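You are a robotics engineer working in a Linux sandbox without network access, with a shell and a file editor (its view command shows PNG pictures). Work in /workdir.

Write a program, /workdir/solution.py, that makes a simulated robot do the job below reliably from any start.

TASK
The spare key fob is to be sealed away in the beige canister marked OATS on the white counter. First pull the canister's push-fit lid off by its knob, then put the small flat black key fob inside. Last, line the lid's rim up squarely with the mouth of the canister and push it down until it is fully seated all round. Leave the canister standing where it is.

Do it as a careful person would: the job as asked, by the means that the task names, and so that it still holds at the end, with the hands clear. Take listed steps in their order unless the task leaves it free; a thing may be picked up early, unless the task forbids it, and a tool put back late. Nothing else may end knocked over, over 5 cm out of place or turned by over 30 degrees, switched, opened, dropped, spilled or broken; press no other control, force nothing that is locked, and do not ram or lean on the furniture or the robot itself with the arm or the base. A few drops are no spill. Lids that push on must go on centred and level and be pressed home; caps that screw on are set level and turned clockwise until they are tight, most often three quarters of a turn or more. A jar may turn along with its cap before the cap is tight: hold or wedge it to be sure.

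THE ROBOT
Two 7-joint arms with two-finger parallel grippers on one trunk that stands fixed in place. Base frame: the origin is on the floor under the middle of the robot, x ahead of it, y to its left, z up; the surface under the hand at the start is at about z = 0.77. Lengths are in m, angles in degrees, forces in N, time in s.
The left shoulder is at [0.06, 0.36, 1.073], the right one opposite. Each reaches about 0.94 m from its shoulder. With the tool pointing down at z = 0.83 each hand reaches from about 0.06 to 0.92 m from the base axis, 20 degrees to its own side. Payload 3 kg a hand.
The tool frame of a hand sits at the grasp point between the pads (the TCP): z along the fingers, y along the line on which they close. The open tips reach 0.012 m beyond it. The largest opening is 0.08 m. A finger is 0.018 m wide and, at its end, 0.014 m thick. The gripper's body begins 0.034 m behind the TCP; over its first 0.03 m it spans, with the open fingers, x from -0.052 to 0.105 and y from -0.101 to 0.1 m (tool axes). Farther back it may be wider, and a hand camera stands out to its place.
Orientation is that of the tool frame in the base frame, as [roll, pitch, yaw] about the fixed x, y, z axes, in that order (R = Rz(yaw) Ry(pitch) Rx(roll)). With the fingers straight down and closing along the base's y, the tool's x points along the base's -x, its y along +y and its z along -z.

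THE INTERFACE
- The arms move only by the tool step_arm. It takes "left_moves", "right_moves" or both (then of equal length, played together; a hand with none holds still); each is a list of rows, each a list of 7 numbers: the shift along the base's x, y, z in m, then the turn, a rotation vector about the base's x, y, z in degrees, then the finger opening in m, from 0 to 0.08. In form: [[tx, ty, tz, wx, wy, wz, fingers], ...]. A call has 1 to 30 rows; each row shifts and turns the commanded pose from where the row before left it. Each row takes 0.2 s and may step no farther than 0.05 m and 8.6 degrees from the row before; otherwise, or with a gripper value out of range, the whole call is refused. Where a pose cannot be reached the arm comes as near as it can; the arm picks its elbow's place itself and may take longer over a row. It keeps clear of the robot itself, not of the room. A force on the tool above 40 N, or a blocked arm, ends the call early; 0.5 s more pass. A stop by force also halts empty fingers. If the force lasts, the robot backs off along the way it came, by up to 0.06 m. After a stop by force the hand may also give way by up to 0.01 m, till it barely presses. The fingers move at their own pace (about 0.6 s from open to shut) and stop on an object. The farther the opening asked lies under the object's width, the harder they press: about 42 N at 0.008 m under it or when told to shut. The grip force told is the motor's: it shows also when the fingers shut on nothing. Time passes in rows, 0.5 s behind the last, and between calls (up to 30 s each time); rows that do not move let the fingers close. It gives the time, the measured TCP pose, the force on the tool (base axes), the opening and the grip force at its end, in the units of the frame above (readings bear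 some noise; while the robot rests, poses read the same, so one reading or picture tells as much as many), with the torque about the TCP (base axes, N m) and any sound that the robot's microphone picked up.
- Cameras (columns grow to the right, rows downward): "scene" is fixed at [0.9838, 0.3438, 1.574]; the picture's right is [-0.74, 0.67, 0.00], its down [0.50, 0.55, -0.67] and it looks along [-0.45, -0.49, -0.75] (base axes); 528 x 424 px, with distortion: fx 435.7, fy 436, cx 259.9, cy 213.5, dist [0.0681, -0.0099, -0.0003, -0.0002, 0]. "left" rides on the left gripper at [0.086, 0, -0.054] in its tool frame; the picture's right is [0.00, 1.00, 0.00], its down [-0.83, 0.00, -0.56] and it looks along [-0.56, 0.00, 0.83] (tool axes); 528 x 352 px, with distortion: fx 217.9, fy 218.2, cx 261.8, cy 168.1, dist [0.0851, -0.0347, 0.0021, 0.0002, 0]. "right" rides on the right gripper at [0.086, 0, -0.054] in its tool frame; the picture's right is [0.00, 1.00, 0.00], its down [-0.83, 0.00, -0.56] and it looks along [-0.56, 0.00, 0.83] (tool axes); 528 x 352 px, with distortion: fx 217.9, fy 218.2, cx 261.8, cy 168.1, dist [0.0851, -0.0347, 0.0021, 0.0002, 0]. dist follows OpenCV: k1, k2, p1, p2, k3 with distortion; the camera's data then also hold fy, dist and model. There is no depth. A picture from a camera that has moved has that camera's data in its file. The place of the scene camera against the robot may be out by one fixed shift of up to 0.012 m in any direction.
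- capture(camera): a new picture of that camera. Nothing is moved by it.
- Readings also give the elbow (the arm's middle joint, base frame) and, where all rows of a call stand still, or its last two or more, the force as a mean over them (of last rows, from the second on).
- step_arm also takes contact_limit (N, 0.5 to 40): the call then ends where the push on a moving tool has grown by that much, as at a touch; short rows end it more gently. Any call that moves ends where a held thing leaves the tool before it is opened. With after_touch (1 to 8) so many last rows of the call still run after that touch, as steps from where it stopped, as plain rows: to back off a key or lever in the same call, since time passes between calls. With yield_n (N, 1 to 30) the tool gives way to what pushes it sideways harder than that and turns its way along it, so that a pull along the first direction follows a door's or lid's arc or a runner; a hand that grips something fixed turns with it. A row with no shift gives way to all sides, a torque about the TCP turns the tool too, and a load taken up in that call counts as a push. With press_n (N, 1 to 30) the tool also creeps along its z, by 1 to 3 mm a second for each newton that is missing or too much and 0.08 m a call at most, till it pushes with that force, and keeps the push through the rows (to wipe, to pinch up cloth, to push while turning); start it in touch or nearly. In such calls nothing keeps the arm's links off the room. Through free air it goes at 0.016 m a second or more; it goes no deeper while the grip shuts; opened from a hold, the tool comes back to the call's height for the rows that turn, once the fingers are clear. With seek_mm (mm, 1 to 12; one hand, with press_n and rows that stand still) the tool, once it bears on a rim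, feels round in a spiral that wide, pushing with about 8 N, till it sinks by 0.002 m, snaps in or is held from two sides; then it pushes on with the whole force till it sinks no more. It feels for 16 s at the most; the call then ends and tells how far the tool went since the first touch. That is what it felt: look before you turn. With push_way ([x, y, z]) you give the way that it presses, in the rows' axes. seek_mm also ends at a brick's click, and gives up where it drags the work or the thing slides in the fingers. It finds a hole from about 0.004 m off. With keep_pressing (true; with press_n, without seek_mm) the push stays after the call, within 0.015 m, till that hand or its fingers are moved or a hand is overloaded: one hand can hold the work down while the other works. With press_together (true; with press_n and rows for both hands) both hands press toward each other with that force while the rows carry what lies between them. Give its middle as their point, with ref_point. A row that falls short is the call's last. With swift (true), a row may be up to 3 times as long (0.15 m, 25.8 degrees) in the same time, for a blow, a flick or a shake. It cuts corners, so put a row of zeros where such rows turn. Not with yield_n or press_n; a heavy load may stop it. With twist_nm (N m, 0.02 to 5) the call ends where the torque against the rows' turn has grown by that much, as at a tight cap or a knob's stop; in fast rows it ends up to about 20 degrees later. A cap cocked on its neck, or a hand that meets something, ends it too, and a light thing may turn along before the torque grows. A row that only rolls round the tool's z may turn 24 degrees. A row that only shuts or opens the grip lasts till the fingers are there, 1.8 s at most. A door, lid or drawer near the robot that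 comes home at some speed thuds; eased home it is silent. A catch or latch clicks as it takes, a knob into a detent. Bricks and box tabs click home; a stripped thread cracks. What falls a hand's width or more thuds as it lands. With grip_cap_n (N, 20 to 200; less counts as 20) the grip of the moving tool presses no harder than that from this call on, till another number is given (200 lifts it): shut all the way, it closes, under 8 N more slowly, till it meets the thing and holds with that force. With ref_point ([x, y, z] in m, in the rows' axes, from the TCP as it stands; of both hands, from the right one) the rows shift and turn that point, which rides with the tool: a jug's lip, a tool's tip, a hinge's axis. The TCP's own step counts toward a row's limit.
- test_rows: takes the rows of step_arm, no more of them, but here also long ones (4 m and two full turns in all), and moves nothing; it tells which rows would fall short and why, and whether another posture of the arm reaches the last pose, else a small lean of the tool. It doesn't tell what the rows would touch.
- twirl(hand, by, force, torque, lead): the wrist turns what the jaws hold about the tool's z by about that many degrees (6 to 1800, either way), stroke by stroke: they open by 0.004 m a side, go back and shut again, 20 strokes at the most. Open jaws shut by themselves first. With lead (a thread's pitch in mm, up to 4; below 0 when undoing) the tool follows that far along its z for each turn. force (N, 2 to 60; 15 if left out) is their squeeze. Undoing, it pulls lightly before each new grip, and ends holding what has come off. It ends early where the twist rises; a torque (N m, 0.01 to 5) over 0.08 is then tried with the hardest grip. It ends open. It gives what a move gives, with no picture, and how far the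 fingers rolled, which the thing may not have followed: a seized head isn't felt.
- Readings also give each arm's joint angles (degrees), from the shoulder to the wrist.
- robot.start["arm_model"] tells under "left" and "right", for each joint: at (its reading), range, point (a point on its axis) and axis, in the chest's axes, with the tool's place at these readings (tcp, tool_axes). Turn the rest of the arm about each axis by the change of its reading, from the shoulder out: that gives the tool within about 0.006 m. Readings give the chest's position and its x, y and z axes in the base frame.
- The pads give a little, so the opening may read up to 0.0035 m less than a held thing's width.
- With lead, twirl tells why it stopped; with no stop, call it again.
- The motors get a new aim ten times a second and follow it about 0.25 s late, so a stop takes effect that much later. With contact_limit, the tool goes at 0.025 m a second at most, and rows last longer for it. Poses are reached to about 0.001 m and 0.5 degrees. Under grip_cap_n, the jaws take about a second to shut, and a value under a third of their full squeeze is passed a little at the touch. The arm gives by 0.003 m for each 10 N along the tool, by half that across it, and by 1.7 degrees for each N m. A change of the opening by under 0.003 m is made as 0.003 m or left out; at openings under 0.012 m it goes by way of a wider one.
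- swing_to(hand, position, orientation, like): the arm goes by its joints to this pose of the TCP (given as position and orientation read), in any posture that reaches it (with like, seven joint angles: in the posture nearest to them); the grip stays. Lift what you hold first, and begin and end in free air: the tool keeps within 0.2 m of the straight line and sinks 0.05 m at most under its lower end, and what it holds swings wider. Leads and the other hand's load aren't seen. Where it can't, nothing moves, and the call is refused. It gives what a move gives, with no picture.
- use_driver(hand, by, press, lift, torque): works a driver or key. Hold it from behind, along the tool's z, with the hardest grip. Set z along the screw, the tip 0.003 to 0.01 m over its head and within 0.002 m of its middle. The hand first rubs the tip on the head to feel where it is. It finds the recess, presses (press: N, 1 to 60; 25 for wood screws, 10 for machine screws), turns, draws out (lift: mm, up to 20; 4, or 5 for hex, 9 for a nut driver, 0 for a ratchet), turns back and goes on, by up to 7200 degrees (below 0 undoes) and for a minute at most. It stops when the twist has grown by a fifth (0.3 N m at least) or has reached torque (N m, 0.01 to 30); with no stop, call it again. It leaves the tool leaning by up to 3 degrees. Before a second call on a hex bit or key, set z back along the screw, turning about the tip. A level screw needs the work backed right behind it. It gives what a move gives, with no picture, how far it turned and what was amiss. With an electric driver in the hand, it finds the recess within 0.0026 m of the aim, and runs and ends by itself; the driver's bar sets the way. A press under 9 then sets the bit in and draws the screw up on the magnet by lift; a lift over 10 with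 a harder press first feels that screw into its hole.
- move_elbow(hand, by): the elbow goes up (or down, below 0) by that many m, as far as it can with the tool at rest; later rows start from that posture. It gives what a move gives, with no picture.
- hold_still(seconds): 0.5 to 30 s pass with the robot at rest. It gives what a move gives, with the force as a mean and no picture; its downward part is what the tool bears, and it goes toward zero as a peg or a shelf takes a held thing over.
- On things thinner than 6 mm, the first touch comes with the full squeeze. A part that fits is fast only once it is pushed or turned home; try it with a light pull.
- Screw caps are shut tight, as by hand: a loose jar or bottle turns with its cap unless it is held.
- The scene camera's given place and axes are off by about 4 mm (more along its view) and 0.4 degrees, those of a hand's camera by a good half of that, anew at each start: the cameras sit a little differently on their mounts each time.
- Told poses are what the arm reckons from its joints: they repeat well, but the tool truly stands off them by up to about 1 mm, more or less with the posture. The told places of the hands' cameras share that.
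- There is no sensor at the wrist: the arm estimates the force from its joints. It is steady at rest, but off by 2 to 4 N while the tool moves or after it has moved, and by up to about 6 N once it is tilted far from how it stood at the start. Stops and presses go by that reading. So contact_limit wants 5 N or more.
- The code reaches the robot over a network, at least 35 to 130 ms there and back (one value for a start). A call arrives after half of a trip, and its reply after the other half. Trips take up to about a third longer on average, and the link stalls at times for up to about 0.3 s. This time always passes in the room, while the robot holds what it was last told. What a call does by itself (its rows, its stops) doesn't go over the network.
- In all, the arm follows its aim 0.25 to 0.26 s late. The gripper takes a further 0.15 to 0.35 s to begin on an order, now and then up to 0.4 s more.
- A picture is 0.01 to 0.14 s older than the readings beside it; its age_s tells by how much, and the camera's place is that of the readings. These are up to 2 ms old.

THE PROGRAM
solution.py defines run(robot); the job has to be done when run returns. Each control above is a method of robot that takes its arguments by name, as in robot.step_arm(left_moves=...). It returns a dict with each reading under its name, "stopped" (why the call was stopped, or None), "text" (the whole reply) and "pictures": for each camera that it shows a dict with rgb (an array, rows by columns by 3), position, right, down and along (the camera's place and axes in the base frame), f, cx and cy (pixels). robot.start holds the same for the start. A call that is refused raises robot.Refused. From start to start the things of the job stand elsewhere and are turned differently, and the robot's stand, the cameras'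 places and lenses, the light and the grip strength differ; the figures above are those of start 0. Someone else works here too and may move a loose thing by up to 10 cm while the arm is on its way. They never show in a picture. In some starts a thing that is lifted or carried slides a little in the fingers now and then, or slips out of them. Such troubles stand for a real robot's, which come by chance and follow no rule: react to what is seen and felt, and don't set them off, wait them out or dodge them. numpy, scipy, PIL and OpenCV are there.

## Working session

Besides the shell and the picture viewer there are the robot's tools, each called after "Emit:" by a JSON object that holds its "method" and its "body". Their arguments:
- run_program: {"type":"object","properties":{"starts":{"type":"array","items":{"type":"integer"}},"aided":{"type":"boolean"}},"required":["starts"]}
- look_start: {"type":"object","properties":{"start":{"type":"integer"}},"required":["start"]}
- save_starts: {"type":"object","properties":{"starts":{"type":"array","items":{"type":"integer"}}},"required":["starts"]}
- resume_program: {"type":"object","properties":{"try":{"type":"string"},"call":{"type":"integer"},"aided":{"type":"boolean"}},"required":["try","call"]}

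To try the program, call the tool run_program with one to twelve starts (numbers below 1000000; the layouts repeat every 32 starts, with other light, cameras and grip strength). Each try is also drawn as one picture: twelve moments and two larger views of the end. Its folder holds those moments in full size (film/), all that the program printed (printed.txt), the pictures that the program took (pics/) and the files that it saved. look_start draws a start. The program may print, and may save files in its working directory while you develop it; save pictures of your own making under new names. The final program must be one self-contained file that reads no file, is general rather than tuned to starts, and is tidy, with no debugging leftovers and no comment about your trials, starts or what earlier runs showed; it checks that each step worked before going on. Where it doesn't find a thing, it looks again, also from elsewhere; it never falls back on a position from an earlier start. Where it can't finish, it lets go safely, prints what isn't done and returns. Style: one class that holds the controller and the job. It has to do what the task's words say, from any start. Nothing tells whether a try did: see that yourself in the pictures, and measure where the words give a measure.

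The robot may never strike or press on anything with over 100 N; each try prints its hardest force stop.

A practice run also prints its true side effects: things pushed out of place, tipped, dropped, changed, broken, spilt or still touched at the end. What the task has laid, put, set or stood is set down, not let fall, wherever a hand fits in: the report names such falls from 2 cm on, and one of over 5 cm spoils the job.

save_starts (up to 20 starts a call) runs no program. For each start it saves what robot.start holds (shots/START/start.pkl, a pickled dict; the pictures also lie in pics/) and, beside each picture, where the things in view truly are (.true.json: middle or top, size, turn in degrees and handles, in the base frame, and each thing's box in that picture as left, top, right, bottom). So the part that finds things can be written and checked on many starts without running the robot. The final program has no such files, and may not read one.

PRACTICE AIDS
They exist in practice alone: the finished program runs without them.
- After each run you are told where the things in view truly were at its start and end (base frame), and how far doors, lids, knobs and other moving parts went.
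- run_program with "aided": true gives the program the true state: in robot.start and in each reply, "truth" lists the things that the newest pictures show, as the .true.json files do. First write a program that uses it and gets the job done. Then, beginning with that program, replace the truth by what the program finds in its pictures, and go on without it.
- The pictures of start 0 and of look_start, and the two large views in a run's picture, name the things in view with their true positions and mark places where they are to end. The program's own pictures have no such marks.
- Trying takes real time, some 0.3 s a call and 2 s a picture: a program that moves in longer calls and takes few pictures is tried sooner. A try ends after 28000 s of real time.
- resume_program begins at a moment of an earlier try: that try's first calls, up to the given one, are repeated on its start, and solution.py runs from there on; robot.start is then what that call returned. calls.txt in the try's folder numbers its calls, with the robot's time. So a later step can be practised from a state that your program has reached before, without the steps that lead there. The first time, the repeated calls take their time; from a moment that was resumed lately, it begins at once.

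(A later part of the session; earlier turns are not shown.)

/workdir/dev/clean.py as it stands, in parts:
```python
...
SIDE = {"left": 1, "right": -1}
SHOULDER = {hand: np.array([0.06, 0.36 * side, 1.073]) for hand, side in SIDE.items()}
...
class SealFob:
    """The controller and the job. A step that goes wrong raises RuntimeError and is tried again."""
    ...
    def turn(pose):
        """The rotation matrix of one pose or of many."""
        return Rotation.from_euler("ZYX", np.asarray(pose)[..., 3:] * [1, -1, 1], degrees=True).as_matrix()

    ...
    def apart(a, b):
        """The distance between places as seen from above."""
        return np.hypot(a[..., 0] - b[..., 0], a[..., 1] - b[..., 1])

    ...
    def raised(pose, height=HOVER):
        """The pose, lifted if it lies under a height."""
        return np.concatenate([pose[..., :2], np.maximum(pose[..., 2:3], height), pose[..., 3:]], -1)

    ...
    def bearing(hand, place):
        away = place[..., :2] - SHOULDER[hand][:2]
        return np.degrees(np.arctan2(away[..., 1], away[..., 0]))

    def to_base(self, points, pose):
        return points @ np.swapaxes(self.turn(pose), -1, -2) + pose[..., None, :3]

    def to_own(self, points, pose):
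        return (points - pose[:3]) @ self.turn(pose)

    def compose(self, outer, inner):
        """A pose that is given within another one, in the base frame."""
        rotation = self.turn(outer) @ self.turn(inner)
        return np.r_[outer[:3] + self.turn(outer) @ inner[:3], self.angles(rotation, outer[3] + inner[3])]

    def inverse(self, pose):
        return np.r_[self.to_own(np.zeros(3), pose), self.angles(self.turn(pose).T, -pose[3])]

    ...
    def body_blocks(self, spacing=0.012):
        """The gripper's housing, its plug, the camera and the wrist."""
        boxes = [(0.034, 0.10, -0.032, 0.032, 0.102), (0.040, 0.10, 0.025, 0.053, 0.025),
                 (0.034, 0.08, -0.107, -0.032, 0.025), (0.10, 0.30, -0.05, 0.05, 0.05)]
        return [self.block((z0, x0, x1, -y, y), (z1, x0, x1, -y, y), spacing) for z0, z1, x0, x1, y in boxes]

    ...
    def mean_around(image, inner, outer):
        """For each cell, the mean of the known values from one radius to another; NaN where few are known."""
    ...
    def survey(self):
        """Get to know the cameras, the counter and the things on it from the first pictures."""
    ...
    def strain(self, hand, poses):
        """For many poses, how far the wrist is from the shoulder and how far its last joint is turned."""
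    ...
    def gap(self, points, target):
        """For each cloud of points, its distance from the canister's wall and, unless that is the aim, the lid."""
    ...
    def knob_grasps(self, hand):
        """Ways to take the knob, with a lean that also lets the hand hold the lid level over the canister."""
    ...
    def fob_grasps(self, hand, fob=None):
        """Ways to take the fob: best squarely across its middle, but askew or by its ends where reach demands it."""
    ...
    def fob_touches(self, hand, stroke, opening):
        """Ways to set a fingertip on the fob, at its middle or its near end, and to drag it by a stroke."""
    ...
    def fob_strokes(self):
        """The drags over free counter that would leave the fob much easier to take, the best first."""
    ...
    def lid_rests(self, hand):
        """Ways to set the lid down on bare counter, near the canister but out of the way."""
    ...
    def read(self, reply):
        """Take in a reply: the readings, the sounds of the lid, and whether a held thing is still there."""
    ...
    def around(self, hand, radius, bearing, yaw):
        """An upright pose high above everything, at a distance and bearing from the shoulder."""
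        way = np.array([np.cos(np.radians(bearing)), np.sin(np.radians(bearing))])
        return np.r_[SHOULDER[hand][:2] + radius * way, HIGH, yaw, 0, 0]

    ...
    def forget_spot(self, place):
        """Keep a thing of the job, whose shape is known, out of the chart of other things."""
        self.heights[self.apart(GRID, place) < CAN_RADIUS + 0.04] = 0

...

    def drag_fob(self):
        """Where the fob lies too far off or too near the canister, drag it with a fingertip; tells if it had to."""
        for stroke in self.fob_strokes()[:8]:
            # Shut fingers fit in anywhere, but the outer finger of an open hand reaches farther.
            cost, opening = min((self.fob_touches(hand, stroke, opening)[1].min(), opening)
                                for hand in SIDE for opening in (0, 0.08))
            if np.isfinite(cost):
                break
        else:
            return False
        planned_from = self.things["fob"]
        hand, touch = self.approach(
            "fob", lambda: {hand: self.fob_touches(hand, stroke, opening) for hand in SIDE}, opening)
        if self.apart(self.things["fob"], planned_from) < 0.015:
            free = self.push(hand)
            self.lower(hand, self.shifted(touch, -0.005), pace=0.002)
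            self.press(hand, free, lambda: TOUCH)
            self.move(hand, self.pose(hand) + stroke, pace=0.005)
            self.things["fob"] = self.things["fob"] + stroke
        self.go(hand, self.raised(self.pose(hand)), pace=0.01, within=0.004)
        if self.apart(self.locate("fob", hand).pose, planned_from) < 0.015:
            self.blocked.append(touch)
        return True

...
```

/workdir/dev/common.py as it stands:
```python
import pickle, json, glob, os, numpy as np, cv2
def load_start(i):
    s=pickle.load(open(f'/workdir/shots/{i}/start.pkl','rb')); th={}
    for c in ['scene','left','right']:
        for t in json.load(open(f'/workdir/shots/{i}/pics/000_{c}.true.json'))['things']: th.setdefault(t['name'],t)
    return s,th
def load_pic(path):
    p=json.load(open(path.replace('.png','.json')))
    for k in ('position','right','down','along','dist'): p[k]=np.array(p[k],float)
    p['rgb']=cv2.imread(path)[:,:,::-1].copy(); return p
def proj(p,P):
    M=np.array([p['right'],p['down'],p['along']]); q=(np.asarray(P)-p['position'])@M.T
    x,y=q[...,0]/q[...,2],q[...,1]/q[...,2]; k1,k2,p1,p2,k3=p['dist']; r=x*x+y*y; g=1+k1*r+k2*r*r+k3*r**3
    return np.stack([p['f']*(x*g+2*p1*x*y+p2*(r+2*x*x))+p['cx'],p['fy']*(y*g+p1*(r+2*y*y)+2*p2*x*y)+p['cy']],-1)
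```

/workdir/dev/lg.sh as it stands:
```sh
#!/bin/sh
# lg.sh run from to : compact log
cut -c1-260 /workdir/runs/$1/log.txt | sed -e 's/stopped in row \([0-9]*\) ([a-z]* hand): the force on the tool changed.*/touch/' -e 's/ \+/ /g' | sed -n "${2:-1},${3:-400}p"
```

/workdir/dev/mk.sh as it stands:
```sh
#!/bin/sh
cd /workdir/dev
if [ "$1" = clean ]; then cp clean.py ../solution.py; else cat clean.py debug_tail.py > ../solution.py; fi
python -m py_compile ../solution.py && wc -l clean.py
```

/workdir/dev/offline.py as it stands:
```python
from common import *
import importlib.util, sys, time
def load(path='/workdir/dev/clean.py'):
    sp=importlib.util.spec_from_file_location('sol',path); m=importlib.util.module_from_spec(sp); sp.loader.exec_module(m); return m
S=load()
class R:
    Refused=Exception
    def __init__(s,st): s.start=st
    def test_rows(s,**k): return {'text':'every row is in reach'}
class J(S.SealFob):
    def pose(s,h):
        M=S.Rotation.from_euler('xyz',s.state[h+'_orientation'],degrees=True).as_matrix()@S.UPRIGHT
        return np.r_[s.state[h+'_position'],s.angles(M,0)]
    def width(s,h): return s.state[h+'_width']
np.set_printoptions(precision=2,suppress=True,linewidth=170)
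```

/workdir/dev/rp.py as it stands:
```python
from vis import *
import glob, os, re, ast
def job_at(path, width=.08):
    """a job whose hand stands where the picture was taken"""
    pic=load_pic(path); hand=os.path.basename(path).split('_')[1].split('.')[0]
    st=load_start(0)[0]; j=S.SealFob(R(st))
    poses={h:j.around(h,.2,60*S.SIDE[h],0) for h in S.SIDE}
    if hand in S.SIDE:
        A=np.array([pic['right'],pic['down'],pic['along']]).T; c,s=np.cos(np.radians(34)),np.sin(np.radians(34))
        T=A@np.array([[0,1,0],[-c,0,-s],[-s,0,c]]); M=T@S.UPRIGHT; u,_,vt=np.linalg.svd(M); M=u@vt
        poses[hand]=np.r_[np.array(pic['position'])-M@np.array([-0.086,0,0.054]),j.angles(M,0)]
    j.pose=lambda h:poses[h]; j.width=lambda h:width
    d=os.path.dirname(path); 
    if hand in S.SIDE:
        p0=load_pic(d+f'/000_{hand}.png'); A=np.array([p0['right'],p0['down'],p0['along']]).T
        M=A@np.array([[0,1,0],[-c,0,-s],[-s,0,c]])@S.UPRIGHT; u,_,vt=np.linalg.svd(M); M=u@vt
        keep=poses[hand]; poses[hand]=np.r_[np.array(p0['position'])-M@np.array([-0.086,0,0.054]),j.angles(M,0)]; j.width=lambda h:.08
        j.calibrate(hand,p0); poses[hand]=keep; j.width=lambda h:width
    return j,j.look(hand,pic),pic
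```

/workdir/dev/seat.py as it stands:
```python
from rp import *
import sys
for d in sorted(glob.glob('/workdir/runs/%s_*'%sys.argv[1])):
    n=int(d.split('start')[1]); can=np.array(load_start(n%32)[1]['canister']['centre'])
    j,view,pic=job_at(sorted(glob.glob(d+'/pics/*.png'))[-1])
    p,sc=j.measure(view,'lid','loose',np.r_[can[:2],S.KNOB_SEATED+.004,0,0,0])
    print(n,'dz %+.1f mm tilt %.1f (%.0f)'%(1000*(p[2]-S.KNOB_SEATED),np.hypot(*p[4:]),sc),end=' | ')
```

```bash
cd /workdir/dev; cat > t243b.py <<'EOF'
from offline import *
np.set_printoptions(precision=3)
s,th=load_start(19); j=S.SealFob(R(s)); j.survey()
j.things['lid']=np.r_[.63,-.19,S.KNOB_LYING,0,0,0]; j.things['canister']=np.r_[th['canister']['centre'][:2],S.RIM,0,0,0]
j.pose=lambda h:j.around(h,.42,0,-25*S.SIDE[h])
fob=j.things['fob']=np.r_[.91,-.024,S.FOB_LYING,33,0,0]
body=np.concatenate(j.body_blocks(.015))
for hand in S.SIDE:
 for opening in (0,.08):
  place=j.to_base((np.sign(j.to_own(S.SHOULDER[hand],fob))*[.022,.008,0])[None],fob)[0]; print(hand,opening,place,j.apart(place,S.SHOULDER[hand]))
  P=np.array([[*place[:2],.782,y,l,r] for y in j.bearing(hand,place)+S.SIDE[hand]*np.arange(-230,180,5) for l in range(-70,61,3) for r in range(-60,61,5)],float)
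  corners=np.array([(x,side*(opening/2+.014),-.012) for x in(-.009,.009) for side in(-1,1)]); hs=j.turn(P)[:,2]@corners.T
  tips=corners[hs.argmin(1)]; P[:,:3]-=np.einsum('nij,nj->ni',j.turn(P),tips)
  sp,tw=j.strain(hand,P); ok=(sp<.718)&(tw>-203)&(tw<113); P,sp,tw=P[ok],sp[ok],tw[ok]
  B=j.to_base(body,P); low=B[...,2].min(1)-.77; ok=low>.006; P,sp,tw,B,low=P[ok],sp[ok],tw[ok],B[ok],low[ok]
  g=j.gap(B,'fob')
  for k in np.argsort(-g)[:6]: print('  ',P[k],'span %.4f twist %.0f gap %.3f low %.3f'%(sp[k],tw[k],g[k],low[k]))
EOF
python t243b.py
```

```text
left 0 [ 0.887 -0.029  0.776] 0.9142100738062308
left 0.08 [ 0.887 -0.029  0.776] 0.9142100738062308
   [   0.89     0.021    0.806 -205.201  -55.     -20.   ] span 0.7168 twist -109 gap 0.001 low 0.009
   [   0.894    0.022    0.804 -205.201  -55.     -15.   ] span 0.7176 twist -125 gap 0.001 low 0.009
   [   0.886    0.024    0.8   -185.201  -46.      -5.   ] span 0.7159 twist -123 gap 0.001 low 0.018
   [  0.839  -0.044   0.806 129.799 -55.     20.   ] span 0.7170 twist 95 gap 0.001 low 0.009
   [  0.843  -0.049   0.81  139.799 -52.     25.   ] span 0.7170 twist 104 gap 0.001 low 0.007
   [   0.879    0.024    0.799 -180.201  -55.      -5.   ] span 0.7120 twist -92 gap 0.001 low 0.007
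right 0 [ 0.887 -0.029  0.776] 0.89085766504097
   [  0.89   -0.042   0.798 196.792 -37.      5.   ] span 0.7148 twist -159 gap 0.001 low 0.026
   [  0.882  -0.018   0.798 186.792 -46.    -10.   ] span 0.7073 twist -160 gap 0.001 low 0.015
   [  0.887  -0.042   0.798 191.792 -43.      5.   ] span 0.7102 twist -137 gap 0.001 low 0.019
   [  0.88   -0.039   0.798 176.792 -52.     15.   ] span 0.7177 twist -100 gap 0.000 low 0.006
   [  0.885  -0.019   0.8   186.792 -34.    -15.   ] span 0.7176 twist -180 gap 0.000 low 0.017
   [  0.886  -0.018   0.799 166.792 -43.    -15.   ] span 0.7145 twist -121 gap 0.000 low 0.012
right 0.08 [ 0.887 -0.029  0.776] 0.89085766504097
   [  0.882   0.015   0.815 161.792 -43.    -30.   ] span 0.7150 twist -139 gap 0.001 low 0.008
   [  0.868   0.018   0.805 196.792 -34.    -10.   ] span 0.7180 twist -184 gap 0.001 low 0.030
   [  0.874   0.022   0.8   186.792 -49.     -5.   ] span 0.7177 twist -133 gap 0.001 low 0.014
   [  0.886   0.012   0.82  156.792 -37.    -35.   ] span 0.7159 twist -151 gap 0.001 low 0.006
   [  0.891  -0.075   0.814 211.792 -46.     30.   ] span 0.7040 twist -117 gap 0.000 low 0.006
   [  0.914  -0.063   0.818 236.792 -34.     30.   ] span 0.7177 twist -194 gap 0.000 low 0.012
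```

Emit:
{"method": "resume_program", "body": {"try": "030_start244", "call": 32, "aided": true}}

```text
start 244: the program ran to its end; ended at 231 s after 96 calls; force stops 0; side effects: none; picture: runs/032_start244/film.png
truly, at the start (base frame, m): canister middle [0.781, -0.105, 0.837], turned -143.0 degrees; key fob middle [0.875, 0.079, 0.776], turned -100.0 degrees; lid middle [0.781, -0.105, 0.913], turned -143.0 degrees; paper towel roll middle [0.933, -0.24, 0.918], turned -135.0 degrees; power bank middle [0.644, -0.382, 0.778], turned -133.0 degrees; plant stake middle [0.545, -0.29, 0.772], turned -132.0 degrees; paper towel stand middle [0.933, -0.24, 0.95], turned -95.0 degrees; trash bag box middle [0.774, -0.562, 0.842], turned -139.0 degrees; pack of folded trash bags middle [0.774, -0.562, 0.828], turned -139.0 degrees
truly, at the end (base frame, m): canister middle [0.781, -0.104, 0.837], turned -143.0 degrees; key fob middle [0.779, -0.11, 0.78], turned -40.0 degrees; plant stake middle [0.545, -0.29, 0.772], turned -132.0 degrees
truly, parts that move: litter bin lid turns from 0 (shut) to 80 (open) degrees: -0 at the start, -0 to -0 on the way, -0 at the end
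Done: the fob is in the canister and the lid is pressed home.
calls 93 sim 230.6 cpu 19
```

Emit:
{"method": "resume_program", "body": {"try": "022_start219", "call": 42, "aided": true}}

```text
start 219: the program ran to its end; ended at 262 s after 112 calls; force stops 0; side effects: none; picture: runs/033_start219/film.png
truly, at the start (base frame, m): canister middle [0.759, -0.133, 0.837], turned -130.0 degrees; key fob middle [0.905, 0.135, 0.776], turned 28.0 degrees; plant stake middle [0.545, -0.29, 0.772], turned -132.0 degrees; lid middle [0.759, -0.133, 0.913], turned -130.0 degrees
truly, at the end (base frame, m): canister middle [0.76, -0.133, 0.837], turned -130.0 degrees; key fob middle [0.76, -0.134, 0.78], turned 149.0 degrees; plant stake middle [0.545, -0.29, 0.772], turned -132.0 degrees
truly, parts that move: litter bin lid turns from 0 (shut) to 80 (open) degrees: -0 at the start, -0 to -0 on the way, -0 at the end
Done: the fob is in the canister and the lid is pressed home.
calls 109 sim 261.6 cpu 28
```

```bash
cd /workdir/dev; for r in 032_start244 033_start219; do echo == $r; ./lg.sh $r 1 400 | grep -v capture | sed -e 's/ l(0.[0-9]* -0.[0-9]* 0.792 t0)//' | cut -c1-190 | awk '/strokes/{f=1} /reach the canister/{exit} f' | head -34; done
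```

```text
== 032_start244
 strokes [[-0.12, 0.05], [-0.09, 0.09], [-0.13, 0.0], [-0.05, 0.12]]
 CHOOSE reach the fob {'left': 9.76, 'right': inf}
 -> left [0.8701 0.0204 0.8017|129.8 -54.0 10.0] [ 0.712 91.505]
4 86s l 30 [0.8696 0.0200 0.9920|130.1 -54.0 10.4] F [-0.4, -3.7, -0.4] w 0.08 q7 110.4 c(0.781 -0.105 0.837 t0) k(0.924 0.018 0.776 t0)
5 87s l 1 [0.8701 0.0205 0.9888|130.1 -53.9 10.4] F [0.1, -3.3, 0.3] w 0.08 q7 110.3 c(0.781 -0.105 0.837 t0) k(0.924 0.018 0.776 t0)
 see fob flat left [0.9264 0.0193 0.7761|79.4 0.0 0.0] 131/131 err mm [2.4 1.3 0.1]
7 94s l 30 c [0.8763 0.0206 0.8417|129.3 -54.3 9.5] F [-0.2, -2.0, 0.4] w 0.08 q7 100.9 c(0.781 -0.105 0.837 t0) k(0.924 0.018 0.776 t0)
8 96s l 6 c [0.8771 0.0215 0.8121|129.2 -54.3 9.5] F [1.5, -2.7, -0.1] w 0.08 q7 100.4 c(0.781 -0.105 0.837 t0) k(0.924 0.018 0.776 t0)
 see fob flat left [0.9264 0.0191 0.7756|79.3 -0.0 0.0] 249/249 err mm [ 2.4 1.1 -0.4]
10 98s l 3 c [0.8762 0.0178 0.8015|129.7 -54.3 9.4] F [0.7, -2.3, 1.1] w 0.08 q7 100.7 c(0.781 -0.105 0.837 t0) k(0.924 0.018 0.776 t0)
 see fob flat left [0.9262 0.0200 0.7757|79.7 0.0 0.0] 266/266 err mm [ 2.2 2. -0.3]
12 100s l 3 c [0.8763 0.0192 0.8016|130.5 -54.0 9.7] F [-0.9, -2.9, 2.1] w 0.08 q7 101.3 STOP touch
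13 100s l 1 [0.8759 0.0186 0.8013|130.2 -54.1 9.3] F [-1.4, -2.2, 3.0] w 0.0798 q7 101.0 c(0.781 -0.105 0.837 t0) k(0.924 0.019 0.776 t0)
14 101s l 1 [0.8770 0.0187 0.8012|130.0 -54.2 9.1] F [-1.5, -2.4, 5.0] w 0.0798 q7 101.1 c(0.781 -0.105 0.837 t0) k(0.925 0.019 0.776 t0)
15 102s l 1 [0.8774 0.0184 0.8010|129.7 -54.3 8.8] F [1.0, -2.8, 5.4] w 0.08 q7 101.0 c(0.781 -0.105 0.837 t0) k(0.925 0.019 0.776 t0)
16 103s l 1 [0.8775 0.0183 0.8010|129.4 -54.4 8.4] F [-1.2, -2.9, 8.6] w 0.0797 q7 100.9 c(0.781 -0.105 0.837 t0) k(0.925 0.019 0.776 t0)
17 109s l 26 [0.7579 0.0671 0.8005|129.0 -54.5 8.1] F [3.2, -3.4, 7.6] w 0.08 q7 69.1 c(0.781 -0.105 0.837 t0) k(0.806 0.067 0.776 t0)
18 114s l 19 [0.7568 0.0671 0.9848|130.6 -54.0 9.9] F [0.1, -2.8, 0.7] w 0.08 q7 90.3 c(0.781 -0.105 0.837 t0) k(0.804 0.068 0.776 t0)
19 115s l 1 [0.7576 0.0665 0.9903|129.2 -54.3 8.3] F [1.4, -3.2, 0.0] w 0.08 q7 89.8 c(0.781 -0.105 0.837 t0) k(0.804 0.068 0.776 t0)
 see fob flat left [0.8066 0.0692 0.7761|79.8 0.0 0.0] 145/145 err mm [2.6 1.2 0.1]
 strokes []
 CHOOSE reach the fob {'left': 13.38, 'right': 19.1}
 -> left [0.8066 0.0692 0.7853|-90.2 9.0 0.0] [ 0.708 -75.503]
22 129s l 30 [0.4881 0.1904 1.1994|-43.9 -0.0 0.1] F [0.8, 0.0, 0.8] w 0.08 q7 -26.4 c(0.781 -0.105 0.837 t0) k(0.804 0.068 0.776 t0)
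23 132s l 15 [0.8063 0.0698 0.9914|-90.4 8.8 0.4] F [-0.6, -2.5, 1.6] w 0.08 q7 -70.3 c(0.781 -0.105 0.837 t0) k(0.804 0.068 0.776 t0)
 see fob flat left [0.8032 0.0716 0.7758|79.8 0.0 0.0] 173/173 err mm [-0.8 3.6 -0.2]
25 139s l 30 c [0.8041 0.0694 0.8420|-90.2 9.2 0.0] F [0.1, -0.7, 0.6] w 0.08 q7 -71.7 c(0.781 -0.105 0.837 t0) k(0.804 0.068 0.776 t0)
26 141s l 7 c [0.8035 0.0698 0.8081|-90.2 9.2 0.0] F [1.4, -0.3, 1.2] w 0.08 q7 -72.0 c(0.781 -0.105 0.837 t0) k(0.804 0.068 0.776 t0)
 see fob flat left [0.8030 0.0694 0.7752|79.7 0.0 -0.0] 285/285 err mm [-1. 1.4 -0.8]
28 144s l 5 c [0.8027 0.0692 0.7849|-90.2 9.2 0.0] F [0.6, -1.3, 0.9] w 0.08 q7 -72.1 c(0.781 -0.105 0.837 t0) k(0.804 0.068 0.776 t0)
 see fob flat left [0.8030 0.0679 0.7751|79.5 0.0 0.0] 306/306 err mm [-1. -0.1 -0.9]
30 145s l 1 [0.8034 0.0683 0.7860|-90.7 8.8 -0.4] F [0.6, -1.0, 1.4] w 0.08 q7 -72.4 c(0.781 -0.105 0.837 t0) k(0.804 0.068 0.776 t0)
31 146s l 3 c [0.8034 0.0678 0.7836|-90.7 9.2 0.0] F [0.3, -0.7, 1.1] w 0.08 q7 -72.6 STOP touch
32 147s l 2 c [0.8034 0.0683 0.7837|-90.2 8.9 0.2] F [2.9, -2.0, 5.1] w 0.0795 q7 -71.8 c(0.781 -0.105 0.837 t0) k(0.804 0.068 0.776 t0)
== 033_start219
 strokes [[-0.12, 0.05], [-0.09, 0.09], [-0.05, 0.12], [-0.07, 0.03]]
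 CHOOSE reach the fob {'left': 10.54, 'right': inf}
 -> left [0.8432 -0.0302 0.8017|126.0 -54.0 10.0] [ 0.71 89.808]
9 92s l 30 [0.8163 -0.0152 1.0049|120.3 -50.5 5.3] F [-0.9, -2.7, -2.6] w 0.0801 q7 97.7 c(0.759 -0.133 0.837 t0) k(0.898 -0.021 0.776 t180)
10 93s l 1 [0.8428 -0.0289 0.9894|125.8 -54.1 9.9] F [1.5, -1.8, -1.9] w 0.0801 q7 99.6 c(0.759 -0.133 0.837 t0) k(0.898 -0.021 0.776 t180)
 see fob flat left [0.9007 -0.0199 0.7760|89.9 0.0 0.0] 140/140 err mm [2.7 1.1 0. ]
12 100s l 30 c [0.8462 -0.0261 0.8405|126.7 -54.2 9.9] F [1.3, -1.5, -1.0] w 0.0801 q7 90.4 c(0.759 -0.133 0.837 t0) k(0.898 -0.021 0.776 t180)
13 101s l 6 c [0.8461 -0.0254 0.8099|126.7 -54.2 9.8] F [0.6, -1.9, -0.9] w 0.0801 q7 89.8 c(0.759 -0.133 0.837 t0) k(0.898 -0.021 0.776 t180)
 see fob flat left [0.9007 -0.0196 0.7754|90.1 0.0 0.0] 227/227 err mm [ 2.7 1.4 -0.6]
15 102s l 2 c [0.8484 -0.0277 0.8017|127.2 -54.1 9.9] F [1.1, -0.8, -0.7] w 0.0801 q7 91.3 c(0.759 -0.133 0.837 t0) k(0.898 -0.021 0.776 t180)
 see fob flat left [0.9005 -0.0195 0.7755|90.1 0.0 0.0] 259/259 err mm [ 2.5 1.5 -0.5]
17 104s l 3 c [0.8490 -0.0262 0.8011|127.4 -54.0 9.5] F [2.8, -1.8, 3.7] w 0.0798 q7 91.3 c(0.759 -0.133 0.837 t0) k(0.899 -0.020 0.776 t180)
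18 104s l 1 [0.8489 -0.0262 0.8009|127.1 -54.2 9.1] F [1.2, -1.2, 6.8] w 0.0798 q7 90.9 c(0.759 -0.133 0.837 t0) k(0.899 -0.020 0.776 t180)
19 110s l 26 [0.7293 0.0226 0.8008|126.8 -54.2 8.9] F [2.3, -3.0, 6.0] w 0.0801 q7 54.2 c(0.759 -0.133 0.837 t0) k(0.780 0.029 0.776 t180)
20 115s l 19 [0.7275 0.0231 0.9852|128.2 -53.7 10.5] F [0.4, -2.3, -1.6] w 0.0801 q7 79.5 c(0.759 -0.133 0.837 t0) k(0.780 0.029 0.776 t180)
21 115s l 1 [0.7297 0.0228 0.9904|126.3 -54.3 8.8] F [0.3, -1.1, -2.2] w 0.0801 q7 78.6 c(0.759 -0.133 0.837 t0) k(0.780 0.029 0.776 t180)
 see fob flat left [0.7810 0.0311 0.7760|90.6 0.0 0.0] 149/149 err mm [1. 2.1 0. ]
 strokes [[-0.07, -0.03], [-0.04, 0.0], [-0.04, -0.02]]
 CHOOSE reach the fob {'left': 3.0, 'right': 3.32}
 -> left [0.7727 0.0531 0.7940|-53.3 0.0 0.0] [ 0.692 -30. ]
24 137s l 30 [0.4819 0.1753 1.1999|-38.1 -0.3 -0.4] F [-1.6, -0.6, 0.7] w 0.0 q7 -10.7 c(0.759 -0.133 0.837 t0) k(0.780 0.029 0.776 t180)
25 140s l 11 [0.7729 0.0535 0.9898|-53.3 -0.2 -0.3] F [0.2, -1.8, -2.2] w 0.0 q7 -34.7 c(0.759 -0.133 0.837 t0) k(0.780 0.029 0.776 t180)
 see fob flat left [0.7767 0.0314 0.7759|90.5 0.0 0.0] 144/144 err mm [-3.3 2.4 -0.1]
27 146s l 30 c [0.7701 0.0531 0.8404|-53.2 -0.0 0.2] F [-2.2, -0.4, 0.0] w 0.0 q7 -35.2 c(0.759 -0.133 0.837 t0) k(0.780 0.029 0.776 t180)
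28 148s l 6 c [0.7690 0.0533 0.8109|-53.2 -0.0 0.2] F [-0.8, -2.1, 0.3] w 0.0 q7 -35.2 c(0.759 -0.133 0.837 t0) k(0.780 0.029 0.776 t180)
 see fob flat left [0.7777 0.0291 0.7758|90.2 0.0 -0.0] 161/161 err mm [-2.3 0.1 -0.2]
30 150s l 4 c [0.7692 0.0508 0.7943|-53.7 -0.0 -0.3] F [-1.5, -1.2, 0.3] w 0.0 q7 -35.5 c(0.759 -0.133 0.837 t0) k(0.780 0.029 0.776 t180)
 see fob flat left [0.7776 0.0293 0.7757|90.4 0.0 0.0] 124/124 err mm [-2.4 0.3 -0.3]
32 151s l 3 c [0.7705 0.0506 0.7941|-53.7 0.1 0.3] F [-1.3, -1.4, 0.2] w 0.0 q7 -35.3 STOP touch
33 152s l 1 [0.7700 0.0507 0.7941|-53.7 0.2 0.3] F [-2.0, -0.7, 2.3] w 0.0 q7 -35.3 c(0.759 -0.133 0.837 t0) k(0.779 0.029 0.776 t180)
34 153s l 1 [0.7704 0.0505 0.7941|-53.7 0.2 0.3] F [-2.4, -0.1, 3.9] w 0.0 q7 -35.3 c(0.759 -0.133 0.837 t0) k(0.779 0.029 0.776 t180)
35 153s l 1 [0.7700 0.0505 0.7941|-53.7 0.3 0.4] F [-0.1, -0.5, 5.6] w 0.0 q7 -35.3 c(0.759 -0.133 0.837 t0) k(0.779 0.029 0.776 t180)
36 154s l 1 [0.7707 0.0502 0.7941|-53.7 0.3 0.4] F [-2.4, 0.5, 8.6] w 0.0 q7 -35.3 c(0.759 -0.133 0.837 t0) k(0.780 0.029 0.776 t180)
37 158s l 16 [0.6975 0.0199 0.7942|-53.7 0.4 0.4] F [0.6, -0.4, 10.4] w 0.0 q7 -32.2 c(0.759 -0.133 0.837 t0) k(0.706 -0.002 0.776 t180)
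```

View /workdir/runs/032_start244/film.png

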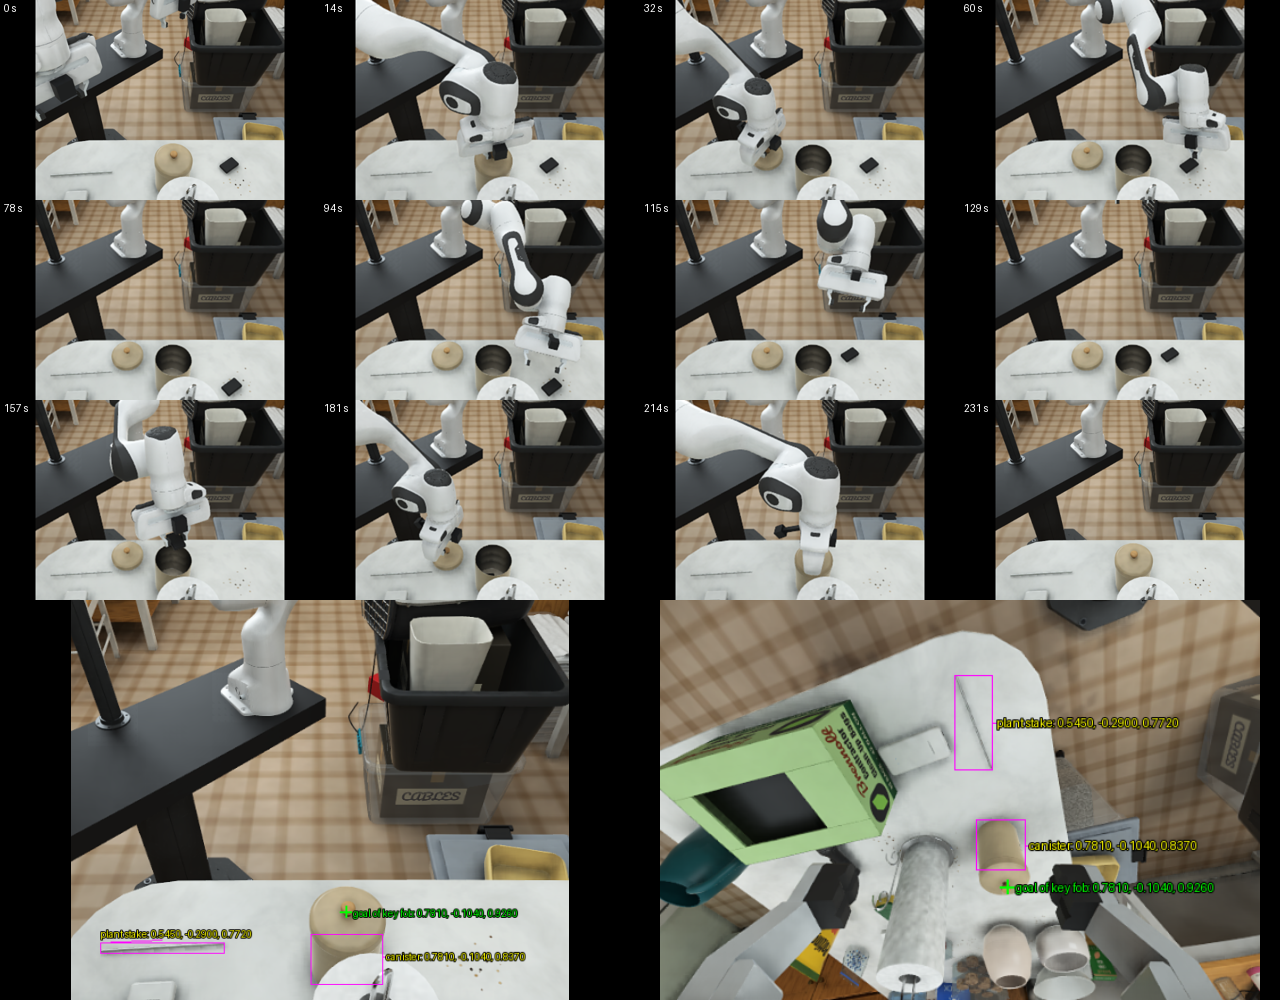

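```bash
cd /workdir/dev; nproc; cat > t_cov.py <<'EOF'
from offline import *
import cv2; cv2.setNumThreads(1)
k,n=int(sys.argv[1]),int(sys.argv[2])
for i in range(k,32,n):
    s,th=load_start(i); j=S.SealFob(R(s)); j.survey()
    if 'canister' not in j.things: print(i,'no can'); continue
    def best(o):
        h=min(o,key=lambda h:o[h][1].min()); p=o[h][0][o[h][1].argmin()]; return h,p,o[h][1].min()
    def at(h,p): j.pose=lambda hh,h=h,p=p: p if hh==h else j.around(hh,.42,0,-25*S.SIDE[hh])
    f0=np.r_[th['key fob']['centre'],th['key fob']['yaw'],0,0]; j.things['fob']=f0; j.forget_spot(f0)
    h,p,c=best({h:j.knob_grasps(h) for h in S.SIDE}); at(h,j.raised(p))
    j.things['lid'][3]=p[3]; j.held=S.SimpleNamespace(grip=j.compose(j.inverse(p),j.things['lid']))
    h,p,c=best({h:j.lid_rests(h)}); j.things['lid']=np.r_[p[:2],S.KNOB_LYING,0,0,0]; j.held=None; at(h,j.raised(p))
    free=j.mean_around((j.heights==0).astype(np.float32)*~j.gangway,0,.02); out=[]
    for a in np.radians(np.arange(0,360,30)+i*7%30):
        f=f0+np.r_[.08*np.array([np.cos(a),np.sin(a)]),0,0,0,0]; c=((f[:2]-S.CORNER)/S.CELL).astype(int)
        if j.apart(f,j.things['canister'])<.09 or j.apart(f,j.things['lid'])<.09 or not free[c[0],c[1]]>.8: continue
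        j.things['fob']=f
        if np.isfinite(best({h:j.fob_grasps(h) for h in S.SIDE})[2]): out.append('g'); continue
        st=j.fob_strokes()[:8]; r='X(%.3f,%.3f can %.2f sh %.3f n%d)'%(*f[:2],j.apart(f,j.things['canister']),min(j.apart(f,x) for x in S.SHOULDER.values()),len(st))
        for op,name in ((0,'s'),(.08,'o')):
            if any(np.isfinite(j.fob_touches(h,x,op)[1].min()) for x in st for h in S.SIDE): r=name; break
        out.append(r)
    print(i,*out,flush=True)
EOF
N=$(nproc); [ $N -gt 8 ] && N=8; for k in $(seq 0 $((N-1))); do OMP_NUM_THREADS=1 OPENBLAS_NUM_THREADS=1 python t_cov.py $k $N > cov_$k.txt 2>&1 & done; wait; cat cov_*.txt | sort -n; cat cov_*.txt | tr ' ' '\n' | grep -oE '^(g|s|o|X)' | sort | uniq -c
```

```text
2
0 g g g g g s
1 g g s g g g
2 g s g
3 g g g s g
4 g g g g g g g g
5 g g g g g g
6 g g g g g g
7 g g g g g g g g g g g g
8 g g g g s s
9 g g g g s g g
10 g g g g o g
11 g g g g
12 g g g g g g g s s g g g
13 g g g g g g g g s g g g
14 s g g g s o
15 g g g g g g g
16 s g g g X(0.854,-0.086 can 0.12 sh 0.840 n7) o o
17 g g g g g g
18 o s g g s o
19 X(0.956,0.066 can 0.23 sh 0.943 n6) s g g s X(0.855,-0.029 can 0.10 sh 0.861 n5) X(0.896,-0.030 can 0.13 sh 0.899 n4) X(0.933,-0.011 can 0.17 sh 0.940 n5) X(0.955,0.025 can 0.21 sh 0.955 n7)
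20 o g g g g g g s s X(0.936,0.028 can 0.20 sh 0.937 n8) X(0.954,0.065 can 0.24 sh 0.941 n8)
21 o g g g g g s o X(0.968,0.079 can 0.25 sh 0.950 n8) X(0.981,0.119 can 0.28 sh 0.952 n8)
22 g g g g s g g
23 g g g g g s g
24 s g g g g g g g s s s o
25 g g g g g g
26 g g g g g
27 X(0.984,0.148 can 0.36 sh 0.948 n8) s g g g g s o X(0.980,0.106 can 0.33 sh 0.954 n8)
28 g g g g g g
29 g g g g g g
30 g g g g g g
31 g g g g g g
     12 X
    180 g
     11 o
     40 s
```

```bash
cd /workdir/dev; ./mk.sh clean; cp clean.py final_v3.py; md5sum clean.py ../solution.py; python - <<'EOF'
import re
s=open('/workdir/solution.py').read()
for n in ('fob_touches','drag_fob'):
    a=s.index('    def %s('%n); print(s[a:s.index('\n    def ',a+5)])
EOF
python -m pyflakes ../solution.py 2>&1 | head -5; python verify.py 031; cp ../t.png ../t31.png; python verify.py 030; python -c "
import cv2,numpy as np
a,b=cv2.imread('/workdir/t.png'),cv2.imread('/workdir/t31.png'); cv2.imwrite('/workdir/t.png',cv2.resize(np.vstack([a,b]),None,fx=.75,fy=.75,interpolation=cv2.INTER_AREA))"; python seat.py 030; echo; python seat.py 031
```

```text
1070 clean.py
2f15663e9202a5ad7eb14494af177bf6  clean.py
2f15663e9202a5ad7eb14494af177bf6  ../solution.py
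    def fob_touches(self, hand, stroke, opening):
        """Ways to set a fingertip on the fob, at its middle or its near end, and to drag it by a stroke."""
        fob = self.things["fob"]
        near_end = np.sign(self.to_own(SHOULDER[hand], fob)) * [0.022, 0.008, 0]
        places = self.to_base(np.outer([0, 0.6, 1], near_end), fob)
        leans = (-58, -54, *range(-50, 21, 10))
        poses = np.concatenate([self.stances(hand, place, leans).reshape(-1, 6) + [0, 0, 0, 0, 0, roll]
                                for place in places for roll in range(-40, 41, 10)])
        poses[:, 2] = COUNTER + FOB_THICKNESS
        corners = np.array([(x, side * (opening / 2 + 0.014), -0.012) for x in (-0.009, 0.009) for side in (-1, 1)])
        heights = self.turn(poses)[:, 2] @ corners.T
        lowest = heights < heights.min(1, keepdims=True) + 0.0005
        tips = lowest @ corners / lowest.sum(1, keepdims=True)
        cost = np.where(abs(tips[:, 1]) < opening / 2, np.inf, 60 * self.apart(poses, fob) + 25 * opening)
        poses[:, :3] -= np.einsum("nij,nj->ni", self.turn(poses), tips)
        for share in (0, 0.5, 1):
            usable = np.isfinite(cost)
            if usable.any():
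                cost[usable] += self.rate(hand, poses[usable] + share * stroke, opening, "fob", 0.006) / 3
        return poses, cost

    def drag_fob(self):
        """Where the fob lies too far off or too near the canister, drag it with a fingertip; tells if it had to."""
        for stroke in self.fob_strokes()[:8]:
            # Shut fingers fit in anywhere, but the outer finger of an open hand reaches farther.
            cost, opening = min((self.fob_touches(hand, stroke, opening)[1].min(), opening)
                                for hand in SIDE for opening in (0, 0.08))
            if np.isfinite(cost):
                break
        else:
            return False
        planned_from = self.things["fob"]
        hand, touch = self.approach(
            "fob", lambda: {hand: self.fob_touches(hand, stroke, opening) for hand in SIDE}, opening)
        if self.apart(self.things["fob"], planned_from) < 0.015:
            free = self.push(hand)
            self.lower(hand, self.shifted(touch, -0.005), pace=0.002)
            self.press(hand, free, lambda: TOUCH)
            self.move(hand, self.pose(hand) + stroke, pace=0.005)
            self.things["fob"] = self.things["fob"] + stroke
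        self.go(hand, self.raised(self.pose(hand)), pace=0.01, within=0.004)
        if self.apart(self.locate("fob", hand).pose, planned_from) < 0.015:
            self.blocked.append(touch)
        return True

python3.13: No module named pyflakes
236 dz -0.6 mm tilt 0.4 (412) | 237 dz +0.1 mm tilt 0.2 (475) | 238 dz +0.3 mm tilt 0.3 (370) | 239 dz -0.3 mm tilt 0.4 (505) | 240 dz +0.1 mm tilt 0.2 (476) | 241 dz +0.5 mm tilt 0.4 (495) | 242 dz +0.5 mm tilt 0.2 (436) | 243 dz -16.1 mm tilt 11.5 (0) | 244 dz -12.2 mm tilt 10.5 (0) | 245 dz +0.6 mm tilt 0.5 (487) | 
246 dz +0.3 mm tilt 0.2 (436) | 247 dz +0.1 mm tilt 0.4 (486) | 248 dz +0.5 mm tilt 0.4 (504) | 249 dz +1.0 mm tilt 0.2 (437) | 250 dz -0.4 mm tilt 0.3 (442) | 251 dz +0.6 mm tilt 0.3 (396) | 252 dz +1.1 mm tilt 0.2 (447) | 253 dz +0.8 mm tilt 0.3 (465) | 254 dz -0.3 mm tilt 0.1 (441) | 255 dz +0.3 mm tilt 0.4 (433) | 
```

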